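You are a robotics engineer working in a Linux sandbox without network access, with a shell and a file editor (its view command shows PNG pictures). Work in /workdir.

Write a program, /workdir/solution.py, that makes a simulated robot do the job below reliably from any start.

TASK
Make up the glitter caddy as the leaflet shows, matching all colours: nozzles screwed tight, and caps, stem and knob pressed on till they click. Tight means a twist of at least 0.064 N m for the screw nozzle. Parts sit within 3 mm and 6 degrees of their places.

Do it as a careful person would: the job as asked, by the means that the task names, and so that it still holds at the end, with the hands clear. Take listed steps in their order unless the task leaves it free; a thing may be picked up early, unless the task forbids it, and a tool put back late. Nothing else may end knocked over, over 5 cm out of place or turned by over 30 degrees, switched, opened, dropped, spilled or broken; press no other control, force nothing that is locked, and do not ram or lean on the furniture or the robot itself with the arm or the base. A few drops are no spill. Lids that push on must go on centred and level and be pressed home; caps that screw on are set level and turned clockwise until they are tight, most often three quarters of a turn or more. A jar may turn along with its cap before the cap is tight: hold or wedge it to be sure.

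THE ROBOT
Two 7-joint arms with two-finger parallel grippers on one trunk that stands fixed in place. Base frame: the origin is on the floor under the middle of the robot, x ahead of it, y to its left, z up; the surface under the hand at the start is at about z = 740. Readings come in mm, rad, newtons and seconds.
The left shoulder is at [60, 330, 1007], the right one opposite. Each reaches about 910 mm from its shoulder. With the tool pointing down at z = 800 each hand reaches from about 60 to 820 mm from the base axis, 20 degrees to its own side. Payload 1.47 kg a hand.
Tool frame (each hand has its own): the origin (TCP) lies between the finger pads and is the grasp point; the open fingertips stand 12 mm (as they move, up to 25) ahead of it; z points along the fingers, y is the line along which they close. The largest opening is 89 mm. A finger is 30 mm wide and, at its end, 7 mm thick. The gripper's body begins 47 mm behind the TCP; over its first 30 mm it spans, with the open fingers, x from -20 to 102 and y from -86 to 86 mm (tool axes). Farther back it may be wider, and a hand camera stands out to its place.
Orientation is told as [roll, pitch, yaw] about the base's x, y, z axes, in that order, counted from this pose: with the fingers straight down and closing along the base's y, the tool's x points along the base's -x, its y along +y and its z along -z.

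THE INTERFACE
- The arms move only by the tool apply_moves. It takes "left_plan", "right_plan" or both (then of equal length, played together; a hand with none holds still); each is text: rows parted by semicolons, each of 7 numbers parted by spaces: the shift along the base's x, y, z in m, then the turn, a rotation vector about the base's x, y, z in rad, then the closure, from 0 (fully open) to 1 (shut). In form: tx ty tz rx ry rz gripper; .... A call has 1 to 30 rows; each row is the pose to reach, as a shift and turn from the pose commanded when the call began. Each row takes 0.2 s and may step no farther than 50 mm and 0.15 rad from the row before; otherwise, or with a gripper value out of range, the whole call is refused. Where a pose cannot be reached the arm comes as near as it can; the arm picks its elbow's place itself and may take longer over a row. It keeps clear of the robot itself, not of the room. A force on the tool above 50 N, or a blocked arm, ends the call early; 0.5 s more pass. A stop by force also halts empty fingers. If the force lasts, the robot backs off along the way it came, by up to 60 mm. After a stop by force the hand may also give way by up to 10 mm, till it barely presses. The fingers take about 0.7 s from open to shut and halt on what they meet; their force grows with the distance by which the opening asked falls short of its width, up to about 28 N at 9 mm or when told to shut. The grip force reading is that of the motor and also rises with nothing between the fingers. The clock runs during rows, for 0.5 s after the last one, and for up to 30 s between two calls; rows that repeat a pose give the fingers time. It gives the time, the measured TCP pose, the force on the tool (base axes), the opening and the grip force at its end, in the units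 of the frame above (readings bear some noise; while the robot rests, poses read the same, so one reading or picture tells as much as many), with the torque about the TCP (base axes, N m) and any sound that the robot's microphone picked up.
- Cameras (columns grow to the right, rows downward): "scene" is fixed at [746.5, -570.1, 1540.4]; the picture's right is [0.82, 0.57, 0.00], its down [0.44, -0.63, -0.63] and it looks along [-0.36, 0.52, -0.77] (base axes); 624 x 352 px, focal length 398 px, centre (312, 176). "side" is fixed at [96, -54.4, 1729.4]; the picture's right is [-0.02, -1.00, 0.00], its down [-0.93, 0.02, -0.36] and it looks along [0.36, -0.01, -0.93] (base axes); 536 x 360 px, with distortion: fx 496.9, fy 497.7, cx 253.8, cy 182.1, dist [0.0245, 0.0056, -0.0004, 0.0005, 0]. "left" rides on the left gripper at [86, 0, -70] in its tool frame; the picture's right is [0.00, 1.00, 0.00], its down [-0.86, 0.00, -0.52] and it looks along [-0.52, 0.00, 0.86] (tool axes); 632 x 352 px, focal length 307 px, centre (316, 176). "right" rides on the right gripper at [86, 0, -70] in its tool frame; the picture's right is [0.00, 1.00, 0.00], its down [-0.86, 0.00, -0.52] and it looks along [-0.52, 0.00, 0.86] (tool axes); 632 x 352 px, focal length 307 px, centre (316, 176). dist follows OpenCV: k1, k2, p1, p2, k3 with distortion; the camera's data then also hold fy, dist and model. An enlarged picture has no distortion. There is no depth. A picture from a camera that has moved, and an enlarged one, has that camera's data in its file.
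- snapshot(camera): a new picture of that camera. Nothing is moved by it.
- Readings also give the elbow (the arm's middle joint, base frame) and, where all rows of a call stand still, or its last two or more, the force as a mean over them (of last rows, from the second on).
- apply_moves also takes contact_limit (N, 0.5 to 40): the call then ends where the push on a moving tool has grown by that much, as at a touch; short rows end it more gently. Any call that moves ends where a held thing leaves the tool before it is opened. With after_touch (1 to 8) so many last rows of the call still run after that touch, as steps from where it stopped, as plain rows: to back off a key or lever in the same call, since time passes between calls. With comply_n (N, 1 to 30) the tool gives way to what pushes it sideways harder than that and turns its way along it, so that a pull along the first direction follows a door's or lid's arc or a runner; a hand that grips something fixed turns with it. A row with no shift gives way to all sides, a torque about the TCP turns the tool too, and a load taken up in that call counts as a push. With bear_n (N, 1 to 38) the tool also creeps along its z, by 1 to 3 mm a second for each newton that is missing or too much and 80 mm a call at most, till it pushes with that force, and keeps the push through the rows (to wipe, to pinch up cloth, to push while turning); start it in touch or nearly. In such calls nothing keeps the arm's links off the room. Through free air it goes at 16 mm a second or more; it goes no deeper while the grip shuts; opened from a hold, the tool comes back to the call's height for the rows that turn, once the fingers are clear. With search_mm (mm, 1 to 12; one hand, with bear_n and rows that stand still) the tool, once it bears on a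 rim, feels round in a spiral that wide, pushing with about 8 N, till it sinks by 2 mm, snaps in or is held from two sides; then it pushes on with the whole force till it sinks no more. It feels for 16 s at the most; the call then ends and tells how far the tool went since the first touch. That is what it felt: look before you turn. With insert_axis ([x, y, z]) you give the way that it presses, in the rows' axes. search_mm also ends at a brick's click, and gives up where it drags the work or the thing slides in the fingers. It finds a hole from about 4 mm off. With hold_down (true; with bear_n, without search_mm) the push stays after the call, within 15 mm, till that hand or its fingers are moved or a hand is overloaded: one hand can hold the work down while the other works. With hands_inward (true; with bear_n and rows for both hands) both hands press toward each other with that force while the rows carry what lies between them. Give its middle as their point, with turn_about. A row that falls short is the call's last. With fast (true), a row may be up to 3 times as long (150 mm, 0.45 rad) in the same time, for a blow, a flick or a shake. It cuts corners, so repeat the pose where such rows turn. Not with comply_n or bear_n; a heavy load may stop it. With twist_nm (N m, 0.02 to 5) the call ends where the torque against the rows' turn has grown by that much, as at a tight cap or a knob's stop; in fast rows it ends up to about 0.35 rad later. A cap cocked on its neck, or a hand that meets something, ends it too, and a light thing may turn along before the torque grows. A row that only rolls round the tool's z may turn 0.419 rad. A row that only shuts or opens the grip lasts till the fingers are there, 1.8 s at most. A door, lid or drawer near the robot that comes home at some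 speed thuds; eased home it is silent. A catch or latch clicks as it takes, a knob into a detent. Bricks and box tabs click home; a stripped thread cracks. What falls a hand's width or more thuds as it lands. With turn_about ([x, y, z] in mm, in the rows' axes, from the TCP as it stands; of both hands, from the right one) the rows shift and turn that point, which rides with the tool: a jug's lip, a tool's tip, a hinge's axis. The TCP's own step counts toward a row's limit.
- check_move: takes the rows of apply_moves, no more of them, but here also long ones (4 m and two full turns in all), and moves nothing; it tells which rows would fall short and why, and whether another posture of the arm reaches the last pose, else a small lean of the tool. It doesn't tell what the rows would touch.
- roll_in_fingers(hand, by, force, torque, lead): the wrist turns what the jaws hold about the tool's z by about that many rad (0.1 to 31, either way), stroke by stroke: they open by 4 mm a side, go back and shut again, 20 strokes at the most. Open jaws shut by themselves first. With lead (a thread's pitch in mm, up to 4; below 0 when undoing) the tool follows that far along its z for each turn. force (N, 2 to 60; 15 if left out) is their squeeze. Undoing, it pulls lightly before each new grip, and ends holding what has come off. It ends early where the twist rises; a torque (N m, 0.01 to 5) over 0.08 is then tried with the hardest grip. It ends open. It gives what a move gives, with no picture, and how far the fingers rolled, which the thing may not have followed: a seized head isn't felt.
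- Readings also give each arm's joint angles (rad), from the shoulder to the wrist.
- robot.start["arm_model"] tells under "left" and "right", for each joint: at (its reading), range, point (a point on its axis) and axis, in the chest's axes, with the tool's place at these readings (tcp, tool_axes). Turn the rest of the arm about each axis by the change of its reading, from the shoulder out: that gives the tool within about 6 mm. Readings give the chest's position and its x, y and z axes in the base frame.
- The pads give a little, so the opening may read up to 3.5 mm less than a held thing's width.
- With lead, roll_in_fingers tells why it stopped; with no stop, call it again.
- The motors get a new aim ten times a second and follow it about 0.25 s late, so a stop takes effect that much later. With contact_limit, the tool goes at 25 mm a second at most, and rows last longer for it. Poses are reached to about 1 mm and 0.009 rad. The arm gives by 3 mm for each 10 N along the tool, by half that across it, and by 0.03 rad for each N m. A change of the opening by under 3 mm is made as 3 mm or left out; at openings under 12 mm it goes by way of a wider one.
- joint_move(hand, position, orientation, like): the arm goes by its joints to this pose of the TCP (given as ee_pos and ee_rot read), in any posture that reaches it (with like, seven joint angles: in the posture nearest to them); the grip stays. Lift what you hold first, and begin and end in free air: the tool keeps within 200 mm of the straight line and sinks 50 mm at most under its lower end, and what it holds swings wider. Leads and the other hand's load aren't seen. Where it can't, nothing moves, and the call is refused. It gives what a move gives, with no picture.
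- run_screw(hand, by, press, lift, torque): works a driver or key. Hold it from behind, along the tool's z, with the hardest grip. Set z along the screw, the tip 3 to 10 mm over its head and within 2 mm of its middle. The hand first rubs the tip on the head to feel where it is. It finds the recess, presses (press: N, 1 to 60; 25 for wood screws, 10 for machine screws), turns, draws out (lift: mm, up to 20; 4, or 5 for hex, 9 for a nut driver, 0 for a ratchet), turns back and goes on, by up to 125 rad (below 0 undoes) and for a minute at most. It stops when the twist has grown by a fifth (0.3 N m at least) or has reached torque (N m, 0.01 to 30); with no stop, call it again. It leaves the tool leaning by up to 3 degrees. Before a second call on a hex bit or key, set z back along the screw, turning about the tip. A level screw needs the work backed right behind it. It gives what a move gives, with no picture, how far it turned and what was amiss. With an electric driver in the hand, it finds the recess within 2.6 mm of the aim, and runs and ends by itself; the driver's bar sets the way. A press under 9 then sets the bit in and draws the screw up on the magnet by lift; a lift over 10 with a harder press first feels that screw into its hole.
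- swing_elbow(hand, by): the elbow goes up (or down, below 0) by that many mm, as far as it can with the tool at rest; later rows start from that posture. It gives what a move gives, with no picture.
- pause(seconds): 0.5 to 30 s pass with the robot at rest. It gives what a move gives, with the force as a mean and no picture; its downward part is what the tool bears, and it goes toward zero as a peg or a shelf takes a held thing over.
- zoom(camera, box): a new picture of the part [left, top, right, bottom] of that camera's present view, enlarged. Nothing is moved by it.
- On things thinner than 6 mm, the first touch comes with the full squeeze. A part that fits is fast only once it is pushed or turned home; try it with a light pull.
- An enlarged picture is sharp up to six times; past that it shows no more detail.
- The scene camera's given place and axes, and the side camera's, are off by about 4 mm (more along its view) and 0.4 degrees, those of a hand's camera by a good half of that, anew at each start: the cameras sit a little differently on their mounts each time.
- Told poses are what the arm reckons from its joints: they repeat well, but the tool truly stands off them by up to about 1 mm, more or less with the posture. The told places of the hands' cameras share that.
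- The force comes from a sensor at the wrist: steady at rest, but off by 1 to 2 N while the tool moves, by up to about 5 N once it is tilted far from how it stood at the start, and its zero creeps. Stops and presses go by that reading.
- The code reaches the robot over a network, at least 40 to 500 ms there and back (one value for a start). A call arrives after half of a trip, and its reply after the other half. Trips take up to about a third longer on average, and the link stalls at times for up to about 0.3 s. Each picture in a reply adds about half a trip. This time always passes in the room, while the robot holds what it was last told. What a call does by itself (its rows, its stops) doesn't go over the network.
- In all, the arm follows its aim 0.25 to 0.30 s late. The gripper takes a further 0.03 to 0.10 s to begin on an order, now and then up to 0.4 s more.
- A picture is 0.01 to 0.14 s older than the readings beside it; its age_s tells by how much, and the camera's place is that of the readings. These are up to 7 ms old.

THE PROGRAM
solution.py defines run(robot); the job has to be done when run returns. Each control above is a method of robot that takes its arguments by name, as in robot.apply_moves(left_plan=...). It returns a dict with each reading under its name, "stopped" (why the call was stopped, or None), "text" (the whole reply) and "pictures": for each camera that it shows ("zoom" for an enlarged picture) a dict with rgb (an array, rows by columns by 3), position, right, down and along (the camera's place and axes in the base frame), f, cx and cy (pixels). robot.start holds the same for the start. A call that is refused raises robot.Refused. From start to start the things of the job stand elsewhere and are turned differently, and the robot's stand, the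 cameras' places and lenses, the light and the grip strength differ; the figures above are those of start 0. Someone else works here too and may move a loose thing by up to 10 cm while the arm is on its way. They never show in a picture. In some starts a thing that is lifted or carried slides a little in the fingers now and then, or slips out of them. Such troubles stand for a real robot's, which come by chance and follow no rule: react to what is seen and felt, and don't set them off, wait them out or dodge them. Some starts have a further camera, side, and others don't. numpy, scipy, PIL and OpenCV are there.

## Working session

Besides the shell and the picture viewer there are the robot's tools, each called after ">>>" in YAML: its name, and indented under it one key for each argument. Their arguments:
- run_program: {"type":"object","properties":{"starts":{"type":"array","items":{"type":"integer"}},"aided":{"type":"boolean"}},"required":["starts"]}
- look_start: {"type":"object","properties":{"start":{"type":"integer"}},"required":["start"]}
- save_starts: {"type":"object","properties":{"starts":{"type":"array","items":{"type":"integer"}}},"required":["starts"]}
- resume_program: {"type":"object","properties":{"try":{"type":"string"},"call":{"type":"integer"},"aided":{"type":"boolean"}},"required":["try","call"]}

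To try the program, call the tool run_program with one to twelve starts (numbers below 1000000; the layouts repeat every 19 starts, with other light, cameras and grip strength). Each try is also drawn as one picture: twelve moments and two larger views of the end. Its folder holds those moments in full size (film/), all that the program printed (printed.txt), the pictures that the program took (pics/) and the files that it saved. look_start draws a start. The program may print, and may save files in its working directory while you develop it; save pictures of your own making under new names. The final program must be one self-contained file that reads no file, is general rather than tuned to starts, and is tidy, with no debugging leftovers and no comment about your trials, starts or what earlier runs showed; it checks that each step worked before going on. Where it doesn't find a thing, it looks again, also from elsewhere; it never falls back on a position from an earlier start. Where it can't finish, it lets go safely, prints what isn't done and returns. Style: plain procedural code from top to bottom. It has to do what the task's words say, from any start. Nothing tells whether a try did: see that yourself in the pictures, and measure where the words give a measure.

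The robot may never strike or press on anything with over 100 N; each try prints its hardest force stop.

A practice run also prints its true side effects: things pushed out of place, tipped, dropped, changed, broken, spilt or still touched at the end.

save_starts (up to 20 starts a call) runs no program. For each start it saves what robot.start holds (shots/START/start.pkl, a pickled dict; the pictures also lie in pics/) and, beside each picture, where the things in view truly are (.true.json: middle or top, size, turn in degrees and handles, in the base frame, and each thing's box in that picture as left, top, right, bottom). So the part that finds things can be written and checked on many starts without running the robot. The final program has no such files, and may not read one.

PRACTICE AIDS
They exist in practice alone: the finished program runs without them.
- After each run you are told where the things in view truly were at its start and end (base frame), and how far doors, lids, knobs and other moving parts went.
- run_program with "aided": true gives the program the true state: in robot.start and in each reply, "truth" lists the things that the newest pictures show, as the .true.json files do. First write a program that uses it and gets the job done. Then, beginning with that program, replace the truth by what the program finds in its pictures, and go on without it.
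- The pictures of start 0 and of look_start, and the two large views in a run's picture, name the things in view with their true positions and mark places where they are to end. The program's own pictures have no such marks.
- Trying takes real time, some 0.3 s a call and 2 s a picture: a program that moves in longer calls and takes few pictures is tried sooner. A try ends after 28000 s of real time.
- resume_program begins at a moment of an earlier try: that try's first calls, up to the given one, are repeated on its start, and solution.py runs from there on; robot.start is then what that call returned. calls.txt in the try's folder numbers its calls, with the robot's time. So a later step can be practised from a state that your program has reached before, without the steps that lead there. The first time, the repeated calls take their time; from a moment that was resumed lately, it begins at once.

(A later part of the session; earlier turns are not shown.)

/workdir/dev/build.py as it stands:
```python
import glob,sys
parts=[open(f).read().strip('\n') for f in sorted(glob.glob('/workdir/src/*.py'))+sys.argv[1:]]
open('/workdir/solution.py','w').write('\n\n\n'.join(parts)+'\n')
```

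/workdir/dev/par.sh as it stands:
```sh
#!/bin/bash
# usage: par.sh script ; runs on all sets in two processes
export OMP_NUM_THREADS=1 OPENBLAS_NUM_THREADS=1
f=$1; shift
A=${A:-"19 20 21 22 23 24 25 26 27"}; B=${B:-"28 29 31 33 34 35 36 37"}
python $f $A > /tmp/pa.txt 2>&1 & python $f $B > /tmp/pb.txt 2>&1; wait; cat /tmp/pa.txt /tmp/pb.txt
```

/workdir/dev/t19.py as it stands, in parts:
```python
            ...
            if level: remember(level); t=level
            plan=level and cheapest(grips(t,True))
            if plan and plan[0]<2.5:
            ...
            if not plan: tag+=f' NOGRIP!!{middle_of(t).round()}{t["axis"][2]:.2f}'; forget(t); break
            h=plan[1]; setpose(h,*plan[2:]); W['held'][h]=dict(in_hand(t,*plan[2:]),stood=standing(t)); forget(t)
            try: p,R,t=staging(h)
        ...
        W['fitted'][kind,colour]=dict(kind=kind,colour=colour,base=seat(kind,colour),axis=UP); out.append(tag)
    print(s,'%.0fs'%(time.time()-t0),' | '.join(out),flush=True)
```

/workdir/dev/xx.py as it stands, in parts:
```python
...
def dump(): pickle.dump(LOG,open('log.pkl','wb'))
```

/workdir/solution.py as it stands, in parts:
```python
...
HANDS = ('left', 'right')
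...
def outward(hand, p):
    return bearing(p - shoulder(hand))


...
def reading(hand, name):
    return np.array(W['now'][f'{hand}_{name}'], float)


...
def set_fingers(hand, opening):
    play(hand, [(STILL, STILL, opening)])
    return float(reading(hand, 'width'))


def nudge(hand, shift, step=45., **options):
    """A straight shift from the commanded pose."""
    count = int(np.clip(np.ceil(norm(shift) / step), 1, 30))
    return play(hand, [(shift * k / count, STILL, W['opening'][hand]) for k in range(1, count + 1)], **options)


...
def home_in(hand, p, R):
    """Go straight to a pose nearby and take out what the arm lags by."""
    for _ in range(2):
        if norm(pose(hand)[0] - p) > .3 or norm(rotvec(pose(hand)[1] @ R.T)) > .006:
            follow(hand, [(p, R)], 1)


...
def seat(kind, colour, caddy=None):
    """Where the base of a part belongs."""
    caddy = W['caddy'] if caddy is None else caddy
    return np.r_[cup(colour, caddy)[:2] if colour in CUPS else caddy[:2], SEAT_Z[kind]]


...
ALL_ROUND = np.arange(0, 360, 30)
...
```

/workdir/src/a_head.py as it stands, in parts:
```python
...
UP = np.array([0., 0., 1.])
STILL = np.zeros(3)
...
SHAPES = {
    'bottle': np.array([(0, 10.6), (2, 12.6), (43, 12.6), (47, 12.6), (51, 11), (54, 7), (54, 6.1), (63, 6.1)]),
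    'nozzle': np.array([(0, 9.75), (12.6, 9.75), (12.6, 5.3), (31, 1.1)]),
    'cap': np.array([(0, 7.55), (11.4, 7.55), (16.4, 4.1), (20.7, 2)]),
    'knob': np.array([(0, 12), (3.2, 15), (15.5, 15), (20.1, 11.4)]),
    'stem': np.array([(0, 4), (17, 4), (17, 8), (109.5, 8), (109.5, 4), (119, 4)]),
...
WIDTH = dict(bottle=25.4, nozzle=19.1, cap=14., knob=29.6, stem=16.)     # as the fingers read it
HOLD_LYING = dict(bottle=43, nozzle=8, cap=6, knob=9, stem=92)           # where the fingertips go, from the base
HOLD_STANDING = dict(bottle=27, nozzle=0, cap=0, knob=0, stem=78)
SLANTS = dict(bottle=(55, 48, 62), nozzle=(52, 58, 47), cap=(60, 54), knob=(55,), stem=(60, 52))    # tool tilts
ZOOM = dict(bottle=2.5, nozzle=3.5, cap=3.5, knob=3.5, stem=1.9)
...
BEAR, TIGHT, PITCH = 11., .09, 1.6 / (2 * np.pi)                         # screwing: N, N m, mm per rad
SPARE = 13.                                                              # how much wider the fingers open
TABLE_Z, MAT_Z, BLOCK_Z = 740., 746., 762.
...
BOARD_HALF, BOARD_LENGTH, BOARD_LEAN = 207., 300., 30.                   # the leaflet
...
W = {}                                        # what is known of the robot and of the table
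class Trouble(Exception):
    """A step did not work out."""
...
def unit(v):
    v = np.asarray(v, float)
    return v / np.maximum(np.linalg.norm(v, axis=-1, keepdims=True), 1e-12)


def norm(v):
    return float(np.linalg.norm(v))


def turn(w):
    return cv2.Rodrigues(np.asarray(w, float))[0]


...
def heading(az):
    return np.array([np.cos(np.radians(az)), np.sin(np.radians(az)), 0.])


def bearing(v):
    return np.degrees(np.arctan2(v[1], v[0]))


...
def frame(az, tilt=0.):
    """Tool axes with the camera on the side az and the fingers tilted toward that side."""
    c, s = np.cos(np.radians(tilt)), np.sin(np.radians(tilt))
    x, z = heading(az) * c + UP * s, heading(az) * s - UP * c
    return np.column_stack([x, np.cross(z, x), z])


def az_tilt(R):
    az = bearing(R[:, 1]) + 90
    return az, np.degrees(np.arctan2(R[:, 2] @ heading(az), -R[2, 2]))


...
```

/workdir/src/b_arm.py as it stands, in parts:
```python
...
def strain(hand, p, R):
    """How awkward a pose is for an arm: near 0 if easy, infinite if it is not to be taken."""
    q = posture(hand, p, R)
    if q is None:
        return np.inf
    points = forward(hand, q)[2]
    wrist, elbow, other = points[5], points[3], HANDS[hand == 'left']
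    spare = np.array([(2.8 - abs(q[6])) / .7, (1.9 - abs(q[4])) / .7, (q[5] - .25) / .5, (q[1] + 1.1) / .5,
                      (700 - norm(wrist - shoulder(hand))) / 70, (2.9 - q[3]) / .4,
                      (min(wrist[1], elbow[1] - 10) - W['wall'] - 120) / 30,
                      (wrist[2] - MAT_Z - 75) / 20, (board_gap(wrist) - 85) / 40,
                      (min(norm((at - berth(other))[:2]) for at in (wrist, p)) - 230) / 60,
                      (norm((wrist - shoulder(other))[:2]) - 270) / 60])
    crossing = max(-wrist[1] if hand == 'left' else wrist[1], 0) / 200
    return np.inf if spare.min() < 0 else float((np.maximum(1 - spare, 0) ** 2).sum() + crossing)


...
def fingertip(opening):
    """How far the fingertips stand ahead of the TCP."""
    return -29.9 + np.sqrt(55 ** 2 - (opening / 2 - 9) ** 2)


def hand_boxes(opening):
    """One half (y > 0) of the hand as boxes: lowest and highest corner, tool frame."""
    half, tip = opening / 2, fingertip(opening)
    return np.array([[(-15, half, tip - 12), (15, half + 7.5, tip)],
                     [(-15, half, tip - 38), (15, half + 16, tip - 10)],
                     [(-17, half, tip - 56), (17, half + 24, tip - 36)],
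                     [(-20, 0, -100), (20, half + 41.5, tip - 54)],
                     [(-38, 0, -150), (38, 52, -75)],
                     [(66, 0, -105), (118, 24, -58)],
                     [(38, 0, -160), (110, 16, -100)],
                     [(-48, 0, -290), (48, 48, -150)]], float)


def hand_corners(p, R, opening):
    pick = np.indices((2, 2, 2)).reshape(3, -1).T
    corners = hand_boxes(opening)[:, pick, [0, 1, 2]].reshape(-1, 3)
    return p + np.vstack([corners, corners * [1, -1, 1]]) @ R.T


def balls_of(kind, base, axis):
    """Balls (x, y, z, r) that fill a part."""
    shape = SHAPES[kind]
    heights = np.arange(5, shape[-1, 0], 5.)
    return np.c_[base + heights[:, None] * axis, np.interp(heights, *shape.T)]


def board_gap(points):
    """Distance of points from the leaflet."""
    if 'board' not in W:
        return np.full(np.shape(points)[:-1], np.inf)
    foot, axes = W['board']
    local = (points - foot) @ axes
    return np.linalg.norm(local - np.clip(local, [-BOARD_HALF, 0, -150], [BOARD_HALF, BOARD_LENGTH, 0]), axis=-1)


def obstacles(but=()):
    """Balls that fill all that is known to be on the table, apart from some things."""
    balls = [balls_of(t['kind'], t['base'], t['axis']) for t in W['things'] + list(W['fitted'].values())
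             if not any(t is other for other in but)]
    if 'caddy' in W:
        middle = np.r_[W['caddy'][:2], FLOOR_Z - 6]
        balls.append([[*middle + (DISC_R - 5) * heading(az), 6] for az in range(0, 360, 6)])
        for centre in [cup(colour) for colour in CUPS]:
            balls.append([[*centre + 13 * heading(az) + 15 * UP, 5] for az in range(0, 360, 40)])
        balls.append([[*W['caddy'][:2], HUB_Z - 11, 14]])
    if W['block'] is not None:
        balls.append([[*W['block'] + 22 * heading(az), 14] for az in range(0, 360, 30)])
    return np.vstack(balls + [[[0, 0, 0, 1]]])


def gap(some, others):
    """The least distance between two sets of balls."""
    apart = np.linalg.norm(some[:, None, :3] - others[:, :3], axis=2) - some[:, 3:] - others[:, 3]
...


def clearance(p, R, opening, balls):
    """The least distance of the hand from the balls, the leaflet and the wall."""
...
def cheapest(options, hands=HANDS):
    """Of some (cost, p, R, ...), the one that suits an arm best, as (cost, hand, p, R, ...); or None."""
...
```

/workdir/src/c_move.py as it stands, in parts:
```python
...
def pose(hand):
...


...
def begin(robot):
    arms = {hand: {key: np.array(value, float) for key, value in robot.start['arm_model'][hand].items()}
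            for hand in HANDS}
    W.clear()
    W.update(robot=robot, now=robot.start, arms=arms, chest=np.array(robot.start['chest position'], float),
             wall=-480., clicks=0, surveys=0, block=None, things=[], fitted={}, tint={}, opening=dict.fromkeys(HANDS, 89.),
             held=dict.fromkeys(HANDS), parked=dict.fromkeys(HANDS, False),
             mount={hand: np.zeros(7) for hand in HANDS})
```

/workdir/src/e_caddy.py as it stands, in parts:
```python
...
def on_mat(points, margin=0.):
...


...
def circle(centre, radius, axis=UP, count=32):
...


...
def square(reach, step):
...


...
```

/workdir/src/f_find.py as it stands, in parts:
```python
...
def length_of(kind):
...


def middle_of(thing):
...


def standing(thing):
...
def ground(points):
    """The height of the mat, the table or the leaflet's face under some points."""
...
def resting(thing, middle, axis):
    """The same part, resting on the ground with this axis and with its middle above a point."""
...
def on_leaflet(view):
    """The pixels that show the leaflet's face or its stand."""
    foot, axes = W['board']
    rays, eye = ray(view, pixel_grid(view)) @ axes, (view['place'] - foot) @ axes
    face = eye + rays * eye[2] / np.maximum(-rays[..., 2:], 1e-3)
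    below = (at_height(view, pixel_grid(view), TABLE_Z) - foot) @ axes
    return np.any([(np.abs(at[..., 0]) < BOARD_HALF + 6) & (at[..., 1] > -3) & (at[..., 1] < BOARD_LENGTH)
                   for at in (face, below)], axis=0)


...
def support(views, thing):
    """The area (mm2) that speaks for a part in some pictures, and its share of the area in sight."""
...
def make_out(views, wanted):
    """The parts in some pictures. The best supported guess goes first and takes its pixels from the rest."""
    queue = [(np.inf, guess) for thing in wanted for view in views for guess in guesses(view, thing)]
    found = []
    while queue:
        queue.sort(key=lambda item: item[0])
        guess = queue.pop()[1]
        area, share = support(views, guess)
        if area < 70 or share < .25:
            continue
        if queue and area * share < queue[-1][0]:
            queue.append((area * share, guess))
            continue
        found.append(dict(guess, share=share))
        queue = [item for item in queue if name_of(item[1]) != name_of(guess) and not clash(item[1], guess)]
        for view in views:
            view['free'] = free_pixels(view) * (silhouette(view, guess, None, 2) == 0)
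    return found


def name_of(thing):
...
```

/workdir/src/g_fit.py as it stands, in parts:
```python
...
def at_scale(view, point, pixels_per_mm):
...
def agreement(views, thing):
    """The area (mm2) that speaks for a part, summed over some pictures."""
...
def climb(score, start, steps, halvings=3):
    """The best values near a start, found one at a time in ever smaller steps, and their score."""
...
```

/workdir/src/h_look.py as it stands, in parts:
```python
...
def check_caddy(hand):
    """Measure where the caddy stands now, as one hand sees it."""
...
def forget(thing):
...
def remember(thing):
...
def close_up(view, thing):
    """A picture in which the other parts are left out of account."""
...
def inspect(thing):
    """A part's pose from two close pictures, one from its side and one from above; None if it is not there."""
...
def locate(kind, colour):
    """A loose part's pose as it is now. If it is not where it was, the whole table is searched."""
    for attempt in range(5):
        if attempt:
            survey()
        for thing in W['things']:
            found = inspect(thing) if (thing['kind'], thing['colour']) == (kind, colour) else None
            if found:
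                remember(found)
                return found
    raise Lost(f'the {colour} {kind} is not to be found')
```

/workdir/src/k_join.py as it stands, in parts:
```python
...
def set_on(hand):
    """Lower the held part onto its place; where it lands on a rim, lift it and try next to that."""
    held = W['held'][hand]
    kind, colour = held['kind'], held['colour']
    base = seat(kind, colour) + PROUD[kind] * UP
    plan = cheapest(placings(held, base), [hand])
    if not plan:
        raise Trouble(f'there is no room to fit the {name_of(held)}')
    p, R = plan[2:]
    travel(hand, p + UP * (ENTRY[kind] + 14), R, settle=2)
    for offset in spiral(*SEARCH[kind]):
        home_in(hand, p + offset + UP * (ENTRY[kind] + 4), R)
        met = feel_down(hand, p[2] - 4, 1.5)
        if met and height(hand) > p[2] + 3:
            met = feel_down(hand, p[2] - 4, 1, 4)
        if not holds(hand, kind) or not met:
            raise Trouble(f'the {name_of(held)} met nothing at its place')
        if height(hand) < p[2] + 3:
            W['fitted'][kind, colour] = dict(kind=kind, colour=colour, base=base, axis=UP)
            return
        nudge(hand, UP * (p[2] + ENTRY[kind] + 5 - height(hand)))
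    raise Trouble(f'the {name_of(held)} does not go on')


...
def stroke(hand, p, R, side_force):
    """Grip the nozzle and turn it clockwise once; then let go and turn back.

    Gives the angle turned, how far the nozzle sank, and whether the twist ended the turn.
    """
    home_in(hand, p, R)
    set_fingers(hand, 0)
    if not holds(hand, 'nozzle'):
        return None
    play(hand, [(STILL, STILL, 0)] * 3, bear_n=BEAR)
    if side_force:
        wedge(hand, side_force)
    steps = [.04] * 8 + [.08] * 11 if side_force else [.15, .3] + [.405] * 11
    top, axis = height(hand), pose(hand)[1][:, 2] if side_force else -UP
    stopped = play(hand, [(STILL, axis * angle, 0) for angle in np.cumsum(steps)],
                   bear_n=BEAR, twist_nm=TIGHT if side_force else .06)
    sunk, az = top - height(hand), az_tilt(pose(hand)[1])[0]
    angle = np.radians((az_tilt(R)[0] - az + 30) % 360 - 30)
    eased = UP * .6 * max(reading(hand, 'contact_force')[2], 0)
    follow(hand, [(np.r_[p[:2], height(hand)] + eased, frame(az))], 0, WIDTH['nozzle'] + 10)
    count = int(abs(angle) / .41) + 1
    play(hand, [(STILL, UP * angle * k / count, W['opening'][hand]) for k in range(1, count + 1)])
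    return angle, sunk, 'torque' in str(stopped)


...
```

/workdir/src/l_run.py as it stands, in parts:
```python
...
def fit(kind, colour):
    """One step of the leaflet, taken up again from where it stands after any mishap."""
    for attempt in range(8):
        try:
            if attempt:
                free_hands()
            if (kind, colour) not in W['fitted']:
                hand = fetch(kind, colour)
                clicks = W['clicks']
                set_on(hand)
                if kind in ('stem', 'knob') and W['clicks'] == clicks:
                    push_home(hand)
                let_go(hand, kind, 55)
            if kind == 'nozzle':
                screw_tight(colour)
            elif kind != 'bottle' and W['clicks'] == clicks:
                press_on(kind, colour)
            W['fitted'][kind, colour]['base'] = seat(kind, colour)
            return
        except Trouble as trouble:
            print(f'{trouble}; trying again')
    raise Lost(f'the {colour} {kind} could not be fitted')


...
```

View /workdir/v/a.png

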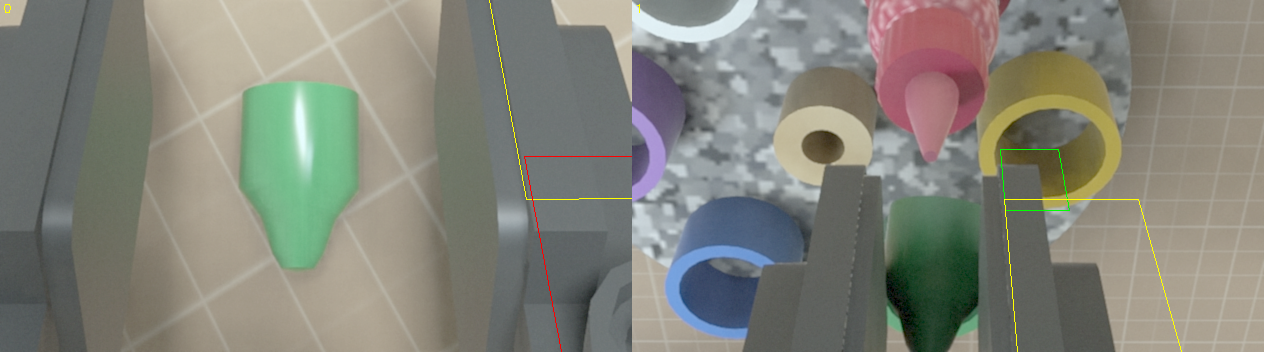

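```bash
cd /workdir; cat > src/i_plan.py <<'E'
# ---------------------------------------------------------------- planning grips

def headroom(p, R, width):
    """How high the hand is above the ground, open for a part or shut on it."""
    corners = np.vstack([hand_corners(p, R, width + spare) for spare in (0, SPARE)])
    return (corners[:, 2] - np.where(on_mat(corners, 2), MAT_Z, ground(corners))).min()


def tightness(p, R, width, balls):
    """The cost of having little room for the open hand."""
    room = clearance(p, R, width + SPARE, balls)
    return max(12 - room, 0) ** 2 / 50 if room > 1 else np.inf


def in_hand(thing, p, R):
    """A part in the tool frame, once the fingers have centred it and turned it square to them."""
    kind, axis = thing['kind'], R.T @ thing['axis']
    endwise = abs(axis[1]) > .7
    along = length_of(kind) / 2 if endwise else HOLD_LYING[kind]
    pivot = R.T @ (thing['base'] + along * thing['axis'] - p) * [1, 0, 1]
    axis = unit(axis * ([0, 1, 0] if endwise else [1, 0, 1]))
    return dict(thing, base=pivot - along * axis, axis=axis, stood=standing(thing),
                width=length_of(kind) - 1.5 if endwise else WIDTH[kind])


def bite(held):
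    """How many mm of a held part's barrel lie between the pads."""
    shape = SHAPES[held['kind']]
    heights = np.arange(.5, shape[-1, 0])
    points = held['base'] + heights[np.interp(heights, *shape.T) == shape[:, 1].max(), None] * held['axis']
    return ((np.abs(points[:, 0]) < 13.5) & (points[:, 2] < fingertip(held['width']) - 2)).sum()


def grip_at(thing, R, shift):
    """The TCP for a grip with these tool axes, as deep as the ground allows; shifted along the fingers' width."""
    kind, width = thing['kind'], in_hand(thing, STILL, R)['width']
    back = unit(UP - R[:, 1] * R[2, 1])
    if standing(thing):
        point = thing['base'] + HOLD_STANDING[kind] * UP
    else:
        along = HOLD_LYING[kind] if width == WIDTH[kind] else length_of(kind) / 2
        point = thing['base'] + along * thing['axis'] - back * WIDTH[kind] / 2
    p = point - R @ [-15 * np.clip(az_tilt(R)[1] / 50, -1, 1), 0, fingertip(width)] + shift * np.cross(R[:, 1], back)
    return p + back * max(1.5 - headroom(p, R, width), 0) / back[2]


def laid(held, spot, az):
    """The tool pose that lays a held part flat on a spot or stands it there, the part's pose, and how far it drops."""
    x, _, z = held['axis']
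    R = frame(az, np.degrees(np.arctan2(x, -z) if held['stood'] else np.arctan2(z * np.sign(x), abs(x))))
    part = resting(held, spot, UP if held['stood'] else R @ held['axis'])
    p = part['base'] - R @ held['base']
    drop = max(.5 - headroom(p, R, held['width']), 0)
    return p + drop * UP, R, part, drop


def levelled(thing):
    """A part that stands, or lies flat on even ground, with its pose made exact; else None."""
    if standing(thing):
        return thing
    outline = balls_of(thing['kind'], thing['base'], thing['axis'])[:, None, :3] + circle(STILL, 7, UP, 8)
    if abs(thing['axis'][2]) < .18 and np.ptp(ground(outline)) == 0:
        return resting(thing, middle_of(thing), heading(bearing(thing['axis'])))


def approaches(thing, to_fit):
    """Tool axes and shifts to grip a part with, each with its cost.

    To set a lying part upright afterwards, the hand must lean far over toward its top.
    """
    along, long = bearing(thing['axis']), length_of(thing['kind']) > 50
    if standing(thing):
        return [(abs(tilt) / 30, frame(az, tilt), 0) for az in range(0, 360, 15) for tilt in (0, 15, -15, 30, -28)]
    if to_fit:
        return [(rank / 3, frame(along + 180, tilt), 0) for rank, tilt in enumerate(SLANTS[thing['kind']])]
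    yaws = [(0, 0, 0), (.5, 0, 20), (.5, 0, -20)] if long else [(0, 0, 0), (.6, 22, 0), (.6, -22, 0)]
    if not long:
        yaws += [(1.2 + 3 * abs(thing['axis'][2]) + abs(shift) / 10, 90, shift) for shift in (0, 6, -6)]
    return [(cost + abs(tilt) / 50 + abs(roll) / 25,
             turn(heading(along + yaw) * np.radians(roll)) @ frame(along + yaw + flip, tilt), shift)
            for cost, yaw, shift in yaws for flip in (0, 180) for tilt in (0, 12, -12, 24, -24, 36)
            for roll in (0, 12, -12, 24, -24)]


def grips(thing, to_fit):
    """Ways to grip a part, as (cost, p, R). After mishaps, chance has a say in the costs."""
    balls, found = obstacles([thing]), []
    for cost, R, shift in approaches(thing, to_fit):
        p = grip_at(thing, R, shift)
        held = in_hand(thing, p, R)
        if bite(held) >= 4:
            cost += max(8 - bite(held), 0) / 4 + tightness(p, R, held['width'], balls)
            cost += 0 if to_fit else laid(held, W['mat'], 0)[3] / 3
            found.append((cost + W['chance'].uniform(0, .7) * W['mishaps'], p, R))
    return found


def placings(held, base):
    """Ways to bring a held part upright to a place in the caddy, as (cost, p, R)."""
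    tilt = np.degrees(np.arctan2(held['axis'][0], -held['axis'][2]))
    balls = obstacles([t for t in W['fitted'].values() if norm((t['base'] - base)[:2]) < 20])
    poses = [(base - R @ held['base'], R) for R in (frame(az, tilt) for az in range(0, 360, 10))]
    return [(tightness(p, R, held['width'], balls), p, R) for p, R in poses]


def staging(hand):
    """Where to put down what a hand holds so that it can be gripped well: the tool's pose and the part's."""
    held, here, balls = W['held'][hand], pose(hand)[0], obstacles()
    spots = (W['mat'] + square(300, 25)).reshape(-1, 3)
    spots = spots[on_mat(spots, -25 - length_of(held['kind']) / 2)]
    costs = (np.linalg.norm(spots - here, axis=1) + np.linalg.norm(spots[:, :2] - W['caddy'][:2], axis=1) / 2) / 300
    best = (np.inf,)
    for cost, spot in zip(np.sort(costs), spots[np.argsort(costs)]):
        if cost > best[0] or gap(np.r_[spot + 10 * UP, length_of(held['kind']) / 2][None], balls) < 25:
            continue
        for az in ALL_ROUND:
            p, R, part, _ = laid(held, spot, az)
            total = cost + tightness(p, R, held['width'], balls)
            if total < best[0]:
                total += strain(hand, p, R)
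            if total < best[0] and not held['stood']:
                total += (cheapest(grips(part, True)) or [5])[0]
            if total < best[0]:
                best = (total, p, R, part)
    if best[0] == np.inf:
        raise Trouble('there is no room to put a part down')
    return best[1:]
E
python - <<'E'
def sub(f,a,b):
    s=open(f).read(); assert s.count(a)==1,(f,a,s.count(a)); open(f,'w').write(s.replace(a,b))
sub('src/a_head.py',"SPARE = 13. ","SPARE = 11. ")
sub('src/a_head.py',"dict(bottle=27,","dict(bottle=28,")
sub('src/b_arm.py',"""[[(-15, half, tip - 12), (15, half + 7.5, tip)],
                     [(-15, half, tip - 38), (15, half + 16, tip - 10)],""","""[[(-15, half, tip - 18), (15, half + 7.5, tip)],
                     [(-15, half, tip - 38), (15, half + 15, tip - 16)],""")
sub('src/b_arm.py',"[[*W['block'] + 22 * heading(az), 14] for az in range(0, 360, 30)]","np.c_[W['block'] - 7 * UP + square(20, 8).reshape(-1, 3), np.full(36, 7)]")
sub('src/b_arm.py',"(q[5] - .25) / .5","(q[5] - .1) / .6")
sub('src/b_arm.py',"(2.9 - q[3]) / .4","(3 - q[3]) / .45")
sub('src/b_arm.py',"[-BOARD_HALF, 0, -150], [BOARD_HALF, BOARD_LENGTH, 0]","[-BOARD_HALF - 12, 0, -150], [BOARD_HALF + 12, BOARD_LENGTH, 0]")
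sub('src/f_find.py',"BOARD_HALF + 6","BOARD_HALF + 22")
sub('src/f_find.py',"""        area, share = support(views, guess)
        if area < 70 or share < .25:
            continue
""","""        area, share = support(views, guess)
        if area < 70 or share < .25:
            continue
        area /= 1 + sum(name_of(t) == name_of(guess) and norm(middle_of(t) - middle_of(guess)) < 20 for t in W['doubts'])
""")
sub('src/c_move.py',"clicks=0, surveys=0, block=None, things=[]","clicks=0, surveys=0, mishaps=0, chance=np.random.default_rng(0), block=None, doubts=[], things=[]")
sub('dev/t19.py',"dict(in_hand(t,*plan[2:]),stood=standing(t))","in_hand(t,*plan[2:]); tag+=' E' if W['held'][h]['width']!=WIDTH[kind] else ''")
sub('dev/t19.py',"print(s,'%.0fs'%(time.time()-t0),' | '.join(out),flush=True)","import re; print(s,'%.0fs'%(time.time()-t0),'relays',sum(' r' in o for o in out),' | '.join(o for o in out if re.search(r'!!|E|drop[4-9]|drop\\d\\d|r[2-9]|/[1-9]',o)),flush=True)")
E
A="19 20 21 22 23 24 25 26 27 49" B="28 29 31 33 34 35 36 37 51" timeout 570 dev/par.sh dev/t19.py
```

```text
19 43s relays 11 whN r3.1 D0.3/0.2
20 74s relays 14 yeB r2.0 D0.4/0.6 | grN r2.1 D0.8/0.0 | grC r2.6 D1.0/0.0
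21 52s relays 8 
22 46s relays 8 blC E r1.9 D1.0/0.2
23 52s relays 10 
24 47s relays 10 puN E r2.0 D0.4/0.0
25 49s relays 8 
26 45s relays 10 whC r3.8 D1.3/0.1
27 50s relays 9 whC E r2.5 D0.7/0.0
49 36s relays 8 whB D0.0/NOPLACE!! | piK D0.5/NOPLACE!!
28 29s relays 8 
29 42s relays 9 blN D2.0/1.3
31 60s relays 13 
33 70s relays 13 puN r2.6 D0.5/0.1
34 58s relays 9 blC E r2.0 D0.9/0.2
35 54s relays 10 
36 43s relays 10 whC E r2.2 D0.8/0.2
37 43s relays 9 
51 50s relays 9 reB r2.7 D0.6/0.3
```

```bash
cd /workdir; python - <<'E'
def sub(f,a,b):
    s=open(f).read(); assert s.count(a)==1,(f,a,s.count(a)); open(f,'w').write(s.replace(a,b))
sub('src/i_plan.py','''def staging(hand):''','''def strain_over(hand, point):
    return strain(hand, point, frame(outward(hand, point)))


def fitters(thing):
    """The hands that reach a part's place in the caddy about as well as any."""
    top = seat(thing['kind'], thing['colour']) + UP * (length_of(thing['kind']) + 20)
    strains = [strain_over(hand, top) for hand in HANDS]
    return [hand for hand, value in zip(HANDS, strains) if value <= min(strains) + 1]


def staging(hand):''')
sub('src/i_plan.py',"    best = (np.inf,)\n    for cost, spot","    best, hands = (np.inf,), fitters(held)\n    for cost, spot")
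sub('src/i_plan.py','''            if total < best[0] and not held['stood']:
                total += (cheapest(grips(part, True)) or [5])[0]
''','''            if total < best[0] and held['stood']:
                total += min(5, *(strain_over(other, spot + 50 * UP) for other in hands))
            elif total < best[0]:
                total += (cheapest(grips(part, True), hands) or [5])[0]
''')
sub('dev/t19.py',"cheapest(grips(t,True))","cheapest(grips(t,True),fitters(t))")
sub('src/h_look.py','''        for thing in W['things']:
            found = inspect(thing) if (thing['kind'], thing['colour']) == (kind, colour) else None
            if found:
                remember(found)
                return found
''','''        for thing in [t for t in W['things'] if (t['kind'], t['colour']) == (kind, colour)]:
            found = inspect(thing)
            if found:
                remember(found)
                return found
            W['doubts'].append(thing)
''')
sub('src/k_join.py',"if not holds(hand, kind) or not met:","if not holds(hand, held['width']) or not met:")
sub('src/k_join.py',"if not holds(hand, 'nozzle'):","if not holds(hand, WIDTH['nozzle']):")
sub('src/l_run.py',"let_go(hand, kind, 55)","let_go(hand, 55)")
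sub('src/l_run.py',"            if attempt:\n","            W['mishaps'] = attempt\n            if attempt:\n")
sub('src/l_run.py',"""            if (kind, colour) not in W['fitted']:
                hand = fetch(kind, colour)
                clicks = W['clicks']
                set_on(hand)
                if kind in ('stem', 'knob') and W['clicks'] == clicks:""","""            if (kind, colour) not in W['fitted']:
                hand = fetch(kind, colour)
                W['clicks'] = 0
                set_on(hand)
                if kind in ('stem', 'knob') and not W['clicks']:""")
sub('src/l_run.py',"W['clicks'] == clicks:\n                press_on","not W['clicks']:\n                press_on")
E
cat > src/j_hand.py <<'E'
# ---------------------------------------------------------------- picking up and putting down

def height(hand):
    return pose(hand)[0][2]


def feel_down(hand, z, step, limit=3.):
    """Go down to a height; whether something was met on the way."""
    return bool(nudge(hand, UP * (z - height(hand)), step, contact_limit=limit))


def holds(hand, width):
    return abs(reading(hand, 'width') - width) < 2


def let_go(hand, rise=40.):
    set_fingers(hand, reading(hand, 'width') + SPARE)
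    W['held'][hand] = None
    nudge(hand, rise * UP, 15)


def still_there(view, thing):
    """Whether a picture shows a part just where it is thought to be."""
    if thing['kind'] == 'stem' and standing(thing):
        return True
    views = [at_scale(close_up(view, thing), middle_of(thing), 2)]
    shift = climb(lambda xy: agreement(views, dict(thing, base=thing['base'] + [*xy, 0])), [0, 0], 2 * np.eye(2), 1)[0]
    return support(views, thing)[1] > .1 and norm(shift) < 4


def pick_up(hand, thing, p, R):
    width, balls = in_hand(thing, p, R)['width'], balls_of(thing['kind'], thing['base'], thing['axis'])
    hover = p + UP * max((balls[:, 2] + balls[:, 3]).max() + 8 - hand_corners(p, R, width)[:, 2].min(), 25)
    travel(hand, hover, R, width + SPARE, 2)
    if not still_there(picture_of(hand, middle_of(thing), .7 * ZOOM[thing['kind']]), thing):
        raise Trouble(f'the {name_of(thing)} has moved')
    home_in(hand, hover, R)
    feel_down(hand, p[2], 3)
    if height(hand) > p[2] + 3:
        raise Trouble(f'something is in the way of the {name_of(thing)}')
    set_fingers(hand, 0)
    if not holds(hand, width):
        let_go(hand)
        W['doubts'].append(thing)
        raise Trouble(f'the fingers missed the {name_of(thing)}')
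    W['held'][hand] = in_hand(thing, *pose(hand))
    forget(thing)
    if nudge(hand, 25 * UP, 9) or not holds(hand, width):
        remember(thing)
        raise Trouble(f'the {name_of(thing)} did not come along')


def put_down(hand):
    p, R, part = staging(hand)
    travel(hand, p + 18 * UP, R, settle=1)
    feel_down(hand, p[2] - 6, 2, 2)
    let_go(hand)
    remember({key: part[key] for key in ('kind', 'colour', 'base', 'axis')})


def fetch(kind, colour):
    """Pick a part up so that it can be set upright, laying it down again first if need be. Gives the hand."""
    for tries in range(4):
        thing = locate(kind, colour)
        level = levelled(thing)
        if level:
            remember(level)
            thing = level
        plan = level and cheapest(grips(thing, True), fitters(thing))
        if plan and (plan[0] < 2.5 + tries + W['mishaps'] or standing(thing)):
            check_caddy(plan[1])
            pick_up(plan[1], thing, *plan[2:])
            return plan[1]
        plan = cheapest(grips(thing, False))
        if not plan:
            raise Trouble(f'the {colour} {kind} cannot be reached')
        pick_up(plan[1], thing, *plan[2:])
        put_down(plan[1])
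    raise Trouble(f'the {colour} {kind} will not lie well')
E
cat > dev/trace.py <<'E'
import pickle, functools, traceback, time
np.set_printoptions(precision=1, suppress=True, linewidth=250)
_T = dict(calls=0, depth=0, out=open('trace.txt', 'w'), views=[], ctx=[])
def note(*a):
    _T['out'].write(f"{W['now']['time_s']:7.1f} #{_T['calls']:<4d} " + ' ' * _T['depth'] + ' '.join(map(str, a)) + '\n'); _T['out'].flush()
def _short(x):
    if isinstance(x, dict) and 'kind' in x:
        return f"<{name_of(x)} {middle_of(x)} az{bearing(x['axis']):.0f} el{np.degrees(np.arcsin(np.clip(x['axis'][2], -1, 1))):.0f}>"
    if isinstance(x, dict) or callable(x): return '.'
    if isinstance(x, np.ndarray) and x.shape == (3, 3): return 'R(%.0f,%.0f,%.0f)' % (*az_tilt(x), np.degrees(np.arcsin(x[2, 1])))
    if isinstance(x, (list, tuple)): return '(' + ','.join(map(_short, x[:5])) + ')'
    if isinstance(x, float): return '%.2f' % x
    return str(x)
def _near(P, d=16):
    return [(t['name'].split()[-1], t['centre'], t['yaw'], t['tilt']) for t in W['now'].get('truth') or [] if norm(np.array(t['centre']) - P) < d]
def _wrap(name, enter=True):
    f = globals()[name]
    @functools.wraps(f)
    def g(*a, **k):
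        if enter: note(name, *map(_short, a))
        _T['depth'] += 1; _T['ctx'].append(name)
        try: r = f(*a, **k)
        except (Trouble, Lost) as e:
            if not getattr(e, 'seen', 0): note('!!', name, e); e.seen = 1
            raise
        finally: _T['depth'] -= 1; _T['ctx'].pop()
        if r is not None or not enter: note('=', name, _short(r), _near(middle_of(r)) if isinstance(r, dict) and 'kind' in r else '')
        if name == 'check_caddy': note('  caddy', W['caddy'], _near(np.r_[W['caddy'][:2], 762]))
        if name == 'survey': note('  things', *map(_short, W['things']))
        return r
    globals()[name] = g
for _n in 'fit survey pick_up put_down set_on push_home press_on screw_tight free_hands calibrate check_caddy find_caddy'.split(): _wrap(_n)
for _n in 'inspect still_there stroke'.split(): _wrap(_n, False)
_call = call
def call(control, **k):
    _T['calls'] += 1
    r = _call(control, **k)
    if control == 'apply_moves':
        h = 'left' if 'left_plan' in k else 'right'; o = {a: b for a, b in k.items() if not a.endswith('_plan')}
        last = k[h + '_plan'].split(';')[-1].split()
        if o or r['stopped'] or r.get('heard') or 'push_home' in _T['ctx'] or not any(map(float, last[:6])):
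            note('  .', h[0], ' '.join(f'{a[:5]}={_short(b)}' for a, b in o.items() if a != 'turn_about'), pose(h)[0], 'F', reading(h, 'contact_force'), 'Tz%.3f' % (reading(h, 'ft_torque') @ pose(h)[1][:, 2]), 'w', r[h + '_width'], 'STOP ' + r['stopped'][:90] if r['stopped'] else '', r.get('heard') or '')
    elif r.get('heard') or r['stopped']: note('  .', control, r['stopped'], r.get('heard'))
    return r
_picture_of = picture_of
def picture_of(hand, point, zoom):
    v = _picture_of(hand, point, zoom)
    _T['views'].append(dict({a: b for a, b in v.items() if a != 'rgb'}, call=_T['calls'], ctx=tuple(_T['ctx']), truth=W['now'].get('truth'), point=point, held=W['held'][hand], state=pickle.dumps({k: W[k] for k in ('things', 'fitted', 'caddy', 'block', 'mat', 'board', 'tint') if k in W})))
    return v
_fit = fit
def fit(kind, colour):
    pickle.dump({k: v for k, v in W.items() if k not in ('robot', 'now')}, open(f"W_{_T['calls']:04d}_{colour}_{kind}.pkl", 'wb'))
    try: return _fit(kind, colour)
    finally: pickle.dump(_T['views'], open('views.pkl', 'wb'))
_run = run
def run(robot):
    try: _run(robot)
    except Exception: traceback.print_exc()
    pickle.dump(_T['views'], open('views.pkl', 'wb'))
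    print('t', W['now']['time_s'], 'calls', _T['calls'], 'cpu %.0f' % time.process_time())
E
cat > dev/inhand.py <<'E'
_travel = travel
def travel(hand, p, R, opening=None, settle=0):
    if W['held'][hand] and _T['ctx'][-1:] == ['set_on']: _peek(hand)
    _travel(hand, p, R, opening, settle)
    if W['held'][hand] and _T['ctx'][-1:] == ['set_on']: _peek(hand)
def _peek(hand):
    p, R = pose(hand); h = W['held'][hand]; P = p + R @ middle_of(h)
    picture_of(hand, P, dict(bottle=1.5, stem=1.2).get(h['kind'], 3)); note('  held', P, _near(P))
E
python dev/build.py dev/trace.py dev/inhand.py; python -m pyflakes solution.py 2>/dev/null | head; A="49" B="51" timeout 570 dev/par.sh dev/t19.py
```

```text
49 35s relays 9 
51 47s relays 9 reB r2.7 D0.6/0.3
```

>>> run_program:
  starts: [60,61,62,63]
  aided: true

```text
start 60: the program ran to its end; ended at 2961 s after 1754 calls; force stops 0; side effects: none; picture: runs/025_start60/film.png
truly, at the start (base frame, mm): cup caddy middle [490.0, 90.0, 762.0], turned -90.0 degrees; glitter bottle middle [639.0, 8.0, 760.0], turned 113.0 degrees; glitter bottle middle [499.0, 249.0, 777.0], turned -24.0 degrees; glitter bottle middle [500.0, -137.0, 777.0], turned 62.0 degrees; glitter bottle middle [650.0, 269.0, 752.0], turned 92.0 degrees; glitter bottle middle [542.0, 342.0, 777.0], turned -25.0 degrees; glitter bottle middle [594.0, -147.0, 777.0], turned -88.0 degrees; screw nozzle middle [535.0, 404.0, 756.0], turned 119.0 degrees; nozzle cap middle [580.0, -104.0, 753.0], turned 17.0 degrees; screw nozzle middle [422.0, -205.0, 756.0], turned -120.0 degrees; nozzle cap middle [300.0, 371.0, 753.0], turned 24.0 degrees; screw nozzle middle [462.0, -70.0, 756.0], turned 2.0 degrees; nozzle cap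 middle [351.0, -18.0, 753.0], turned -41.0 degrees; screw nozzle middle [505.0, -189.0, 756.0], turned 177.0 degrees; nozzle cap middle [278.0, 261.0, 747.0], turned 179.0 degrees; screw nozzle middle [642.0, -207.0, 750.0], turned -147.0 degrees
truly, at the end (base frame, mm): cup caddy middle [498.0, 82.0, 762.0], turned -88.0 degrees; glitter bottle middle [546.0, 56.0, 789.0], turned -16.0 degrees; glitter bottle middle [499.0, 28.0, 789.0], turned -73.0 degrees; glitter bottle middle [451.0, 53.0, 789.0], turned 27.0 degrees; glitter bottle middle [449.0, 108.0, 789.0], turned -115.0 degrees; glitter bottle middle [496.0, 137.0, 789.0], turned -64.0 degrees; glitter bottle middle [545.0, 111.0, 789.0], turned -119.0 degrees; screw nozzle middle [546.0, 56.0, 826.0], turned 109.0 degrees; nozzle cap middle [546.0, 56.0, 835.0], turned -11.0 degrees; screw nozzle middle [499.0, 28.0, 826.0], turned -98.0 degrees; nozzle cap middle [499.0, 28.0, 835.0], turned -124.0 degrees; screw nozzle middle [451.0, 53.0, 826.0], turned 22.0 degrees; nozzle cap middle [451.0, 53.0, 835.0], turned 147.0 degrees; screw nozzle middle [449.0, 108.0, 826.0], turned -73.0 degrees; nozzle cap middle [449.0, 108.0, 835.0], turned 169.0 degrees; screw nozzle middle [496.0, 137.0, 826.0], turned 142.0 degrees
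the yellow nozzle met nothing at its place; trying again
the yellow nozzle met nothing at its place; trying again
the fingers missed the blue nozzle; trying again
the fingers missed the blue cap; trying again
the caddy cannot be made out; trying again
the caddy cannot be made out; trying again
the caddy cannot be made out; trying again
the caddy cannot be made out; trying again
the caddy cannot be made out; trying again
the caddy cannot be made out; trying again
the caddy cannot be made out; trying again
the caddy cannot be made out; trying again
giving up: the pink knob could not be fitted
not done: pink knob
t 2960.6 calls 1754 cpu 141

start 61: the program ran to its end; ended at 1451 s after 941 calls; force stops 0; side effects: none; picture: runs/025_start61/film.png
truly, at the start (base frame, mm): cup caddy middle [440.0, -60.0, 762.0], turned -90.0 degrees; glitter bottle middle [589.0, -105.0, 760.0], turned -71.0 degrees; glitter bottle middle [549.0, 91.0, 777.0], turned -175.0 degrees; glitter bottle middle [346.0, -380.0, 777.0], turned -172.0 degrees; glitter bottle middle [506.0, -169.0, 777.0], turned -145.0 degrees; glitter bottle middle [590.0, 216.0, 772.0], turned 85.0 degrees; glitter bottle middle [467.0, -315.0, 777.0], turned 117.0 degrees; screw nozzle middle [362.0, 270.0, 756.0], turned -64.0 degrees; nozzle cap middle [542.0, -312.0, 753.0], turned -68.0 degrees; screw nozzle middle [449.0, -401.0, 750.0], turned -95.0 degrees; nozzle cap middle [458.0, 291.0, 747.0], turned 118.0 degrees; screw nozzle middle [396.0, -171.0, 756.0], turned 37.0 degrees; nozzle cap middle [247.0, -96.0, 753.0], turned -49.0 degrees; screw nozzle middle [468.0, -250.0, 756.0], turned 13.0 degrees; nozzle cap middle [318.0, -123.0, 753.0], turned 76.0 degrees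; screw nozzle middle [276.0, -355.0, 756.0], turned 56.0 degrees
truly, at the end (base frame, mm): cup caddy middle [443.0, -58.0, 762.0], turned -90.0 degrees; glitter bottle middle [491.0, -85.0, 789.0], turned -101.0 degrees; glitter bottle middle [443.0, -113.0, 789.0], turned -167.0 degrees; glitter bottle middle [395.0, -86.0, 789.0], turned 175.0 degrees; glitter bottle middle [395.0, -30.0, 789.0], turned -74.0 degrees; glitter bottle middle [443.0, -3.0, 789.0], turned 45.0 degrees; glitter bottle middle [491.0, -30.0, 789.0], turned 117.0 degrees; screw nozzle middle [491.0, -85.0, 826.0], turned 178.0 degrees; nozzle cap middle [542.0, -312.0, 753.0], turned -68.0 degrees; screw nozzle middle [443.0, -113.0, 826.0], turned 123.0 degrees; nozzle cap middle [458.0, 291.0, 747.0], turned 118.0 degrees; screw nozzle middle [395.0, -86.0, 826.0], turned 140.0 degrees; nozzle cap middle [247.0, -96.0, 753.0], turned -49.0 degrees; screw nozzle middle [468.0, -250.0, 756.0], turned 13.0 degrees; nozzle cap middle [319.0, -123.0, 753.0], turned 76.0 degrees; screw nozzle middle [276.0, -355.0, 756.0], turned 56.0 degrees
the caddy cannot be made out; trying again
the yellow nozzle sits askew; trying again
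the yellow nozzle sits askew; trying again
the red nozzle sits askew; trying again
the red nozzle sits askew; trying again
the caddy cannot be made out; trying again
the white nozzle has moved; trying again
the white nozzle has moved; trying again
the arm fell short; trying again
the white nozzle has moved; trying again
the white nozzle has moved; trying again
the white nozzle has moved; trying again
the white nozzle has moved; trying again
the arm fell short; trying again
giving up: the white nozzle could not be fitted
not done: white nozzle, purple nozzle, blue nozzle, green cap, yellow cap, red cap, white cap, purple cap, blue cap, wood stem, pink knob
t 1451.2 calls 941 cpu 77

start 62: the program ran to its end; ended at 1358 s after 846 calls; force stops 0; side effects: none; picture: runs/025_start62/film.png
truly, at the start (base frame, mm): cup caddy middle [490.0, -60.0, 762.0], turned -90.0 degrees; glitter bottle middle [642.0, -191.0, 752.0], turned -89.0 degrees; glitter bottle middle [542.0, 87.0, 777.0], turned -143.0 degrees; glitter bottle middle [425.0, -375.0, 777.0], turned -109.0 degrees; glitter bottle middle [547.0, 175.0, 777.0], turned -97.0 degrees; glitter bottle middle [657.0, 221.0, 753.0], turned -86.0 degrees; glitter bottle middle [579.0, -266.0, 777.0], turned -164.0 degrees; screw nozzle middle [351.0, 59.0, 756.0], turned 64.0 degrees; nozzle cap middle [365.0, -255.0, 753.0], turned -15.0 degrees; screw nozzle middle [586.0, -383.0, 756.0], turned 87.0 degrees; nozzle cap middle [465.0, 87.0, 753.0], turned 15.0 degrees; screw nozzle middle [425.0, 290.0, 750.0], turned 54.0 degrees; nozzle cap middle [489.0, -413.0, 747.0], turned 115.0 degrees; screw nozzle middle [373.0, -422.0, 750.0], turned 65.0 degrees; nozzle cap middle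 [487.0, 147.0, 753.0], turned 77.0 degrees; screw nozzle middle [265.0, -333.0, 750.0], turned -176.0 degrees
truly, at the end (base frame, mm): cup caddy middle [496.0, -60.0, 762.0], turned -88.0 degrees; glitter bottle middle [544.0, -86.0, 789.0], turned 116.0 degrees; glitter bottle middle [497.0, -115.0, 789.0], turned -172.0 degrees; glitter bottle middle [449.0, -89.0, 789.0], turned -91.0 degrees; glitter bottle middle [447.0, -35.0, 789.0], turned -94.0 degrees; glitter bottle middle [493.0, -5.0, 789.0], turned -143.0 degrees; glitter bottle middle [542.0, -31.0, 789.0], turned -162.0 degrees; screw nozzle middle [544.0, -86.0, 826.0], turned 121.0 degrees; nozzle cap middle [365.0, -255.0, 753.0], turned -15.0 degrees; screw nozzle middle [497.0, -115.0, 826.0], turned -47.0 degrees; nozzle cap middle [465.0, 87.0, 753.0], turned 15.0 degrees; screw nozzle middle [449.0, -89.0, 826.0], turned 93.0 degrees; nozzle cap middle [489.0, -413.0, 747.0], turned 115.0 degrees; screw nozzle middle [373.0, -422.0, 750.0], turned 65.0 degrees; nozzle cap middle [487.0, 147.0, 753.0], turned 77.0 degrees; screw nozzle middle [265.0, -333.0, 750.0], turned -176.0 degrees
the green nozzle sits askew; trying again
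the green nozzle sits askew; trying again
the green nozzle sits askew; trying again
the white nozzle has moved; trying again
the white nozzle has moved; trying again
the white nozzle has moved; trying again
the white nozzle has moved; trying again
the white nozzle has moved; trying again
the white nozzle has moved; trying again
the white nozzle has moved; trying again
the white nozzle has moved; trying again
giving up: the white nozzle could not be fitted
not done: white nozzle, purple nozzle, blue nozzle, green cap, yellow cap, red cap, white cap, purple cap, blue cap, wood stem, pink knob
t 1358.1 calls 846 cpu 72

start 63: the program ran to its end; ended at 1156 s after 753 calls; force stops 0; side effects: none; picture: runs/025_start63/film.png
truly, at the start (base frame, mm): cup caddy middle [544.0, 40.0, 762.0], turned -90.0 degrees; glitter bottle middle [656.0, -105.0, 777.0], turned -72.0 degrees; glitter bottle middle [638.0, 201.0, 777.0], turned 177.0 degrees; glitter bottle middle [519.0, -151.0, 777.0], turned -111.0 degrees; glitter bottle middle [654.0, 265.0, 777.0], turned -87.0 degrees; glitter bottle middle [563.0, 299.0, 777.0], turned 133.0 degrees; glitter bottle middle [569.0, -151.0, 777.0], turned -7.0 degrees; screw nozzle middle [323.0, -44.0, 750.0], turned 132.0 degrees; nozzle cap middle [511.0, -269.0, 753.0], turned 90.0 degrees; screw nozzle middle [608.0, -152.0, 756.0], turned 88.0 degrees; nozzle cap middle [563.0, 365.0, 753.0], turned -15.0 degrees; screw nozzle middle [445.0, 317.0, 756.0], turned -10.0 degrees; nozzle cap middle [361.0, -210.0, 753.0], turned 75.0 degrees; screw nozzle middle [428.0, -249.0, 756.0], turned 70.0 degrees; nozzle cap middle [608.0, 387.0, 747.0], turned -111.0 degrees; screw nozzle middle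 [392.0, -144.0, 756.0], turned -51.0 degrees
truly, at the end (base frame, mm): cup caddy middle [550.0, 34.0, 762.0], turned -86.0 degrees; glitter bottle middle [599.0, 9.0, 789.0], turned -114.0 degrees; glitter bottle middle [553.0, -20.0, 789.0], turned 132.0 degrees; glitter bottle middle [504.0, 4.0, 789.0], turned -113.0 degrees; glitter bottle middle [501.0, 59.0, 789.0], turned -124.0 degrees; glitter bottle middle [546.0, 89.0, 789.0], turned 136.0 degrees; glitter bottle middle [596.0, 66.0, 789.0], turned -13.0 degrees; screw nozzle middle [599.0, 9.0, 826.0], turned -77.0 degrees; nozzle cap middle [511.0, -270.0, 753.0], turned 90.0 degrees; screw nozzle middle [553.0, -20.0, 826.0], turned 88.0 degrees; nozzle cap middle [564.0, 365.0, 753.0], turned -15.0 degrees; screw nozzle middle [504.0, 4.0, 826.0], turned 122.0 degrees; nozzle cap middle [362.0, -210.0, 753.0], turned 75.0 degrees; screw nozzle middle [429.0, -249.0, 756.0], turned 70.0 degrees; nozzle cap middle [608.0, 387.0, 747.0], turned -111.0 degrees; screw nozzle middle [392.0, -144.0, 756.0], turned -51.0 degrees
the yellow nozzle sits askew; trying again
the yellow nozzle sits askew; trying again
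the white nozzle has moved; trying again
the white nozzle has moved; trying again
the white nozzle has moved; trying again
the white nozzle has moved; trying again
the white nozzle has moved; trying again
the white nozzle has moved; trying again
the white nozzle has moved; trying again
the white nozzle has moved; trying again
giving up: the white nozzle could not be fitted
not done: white nozzle, purple nozzle, blue nozzle, green cap, yellow cap, red cap, white cap, purple cap, blue cap, wood stem, pink knob
t 1155.9 calls 753 cpu 54
```

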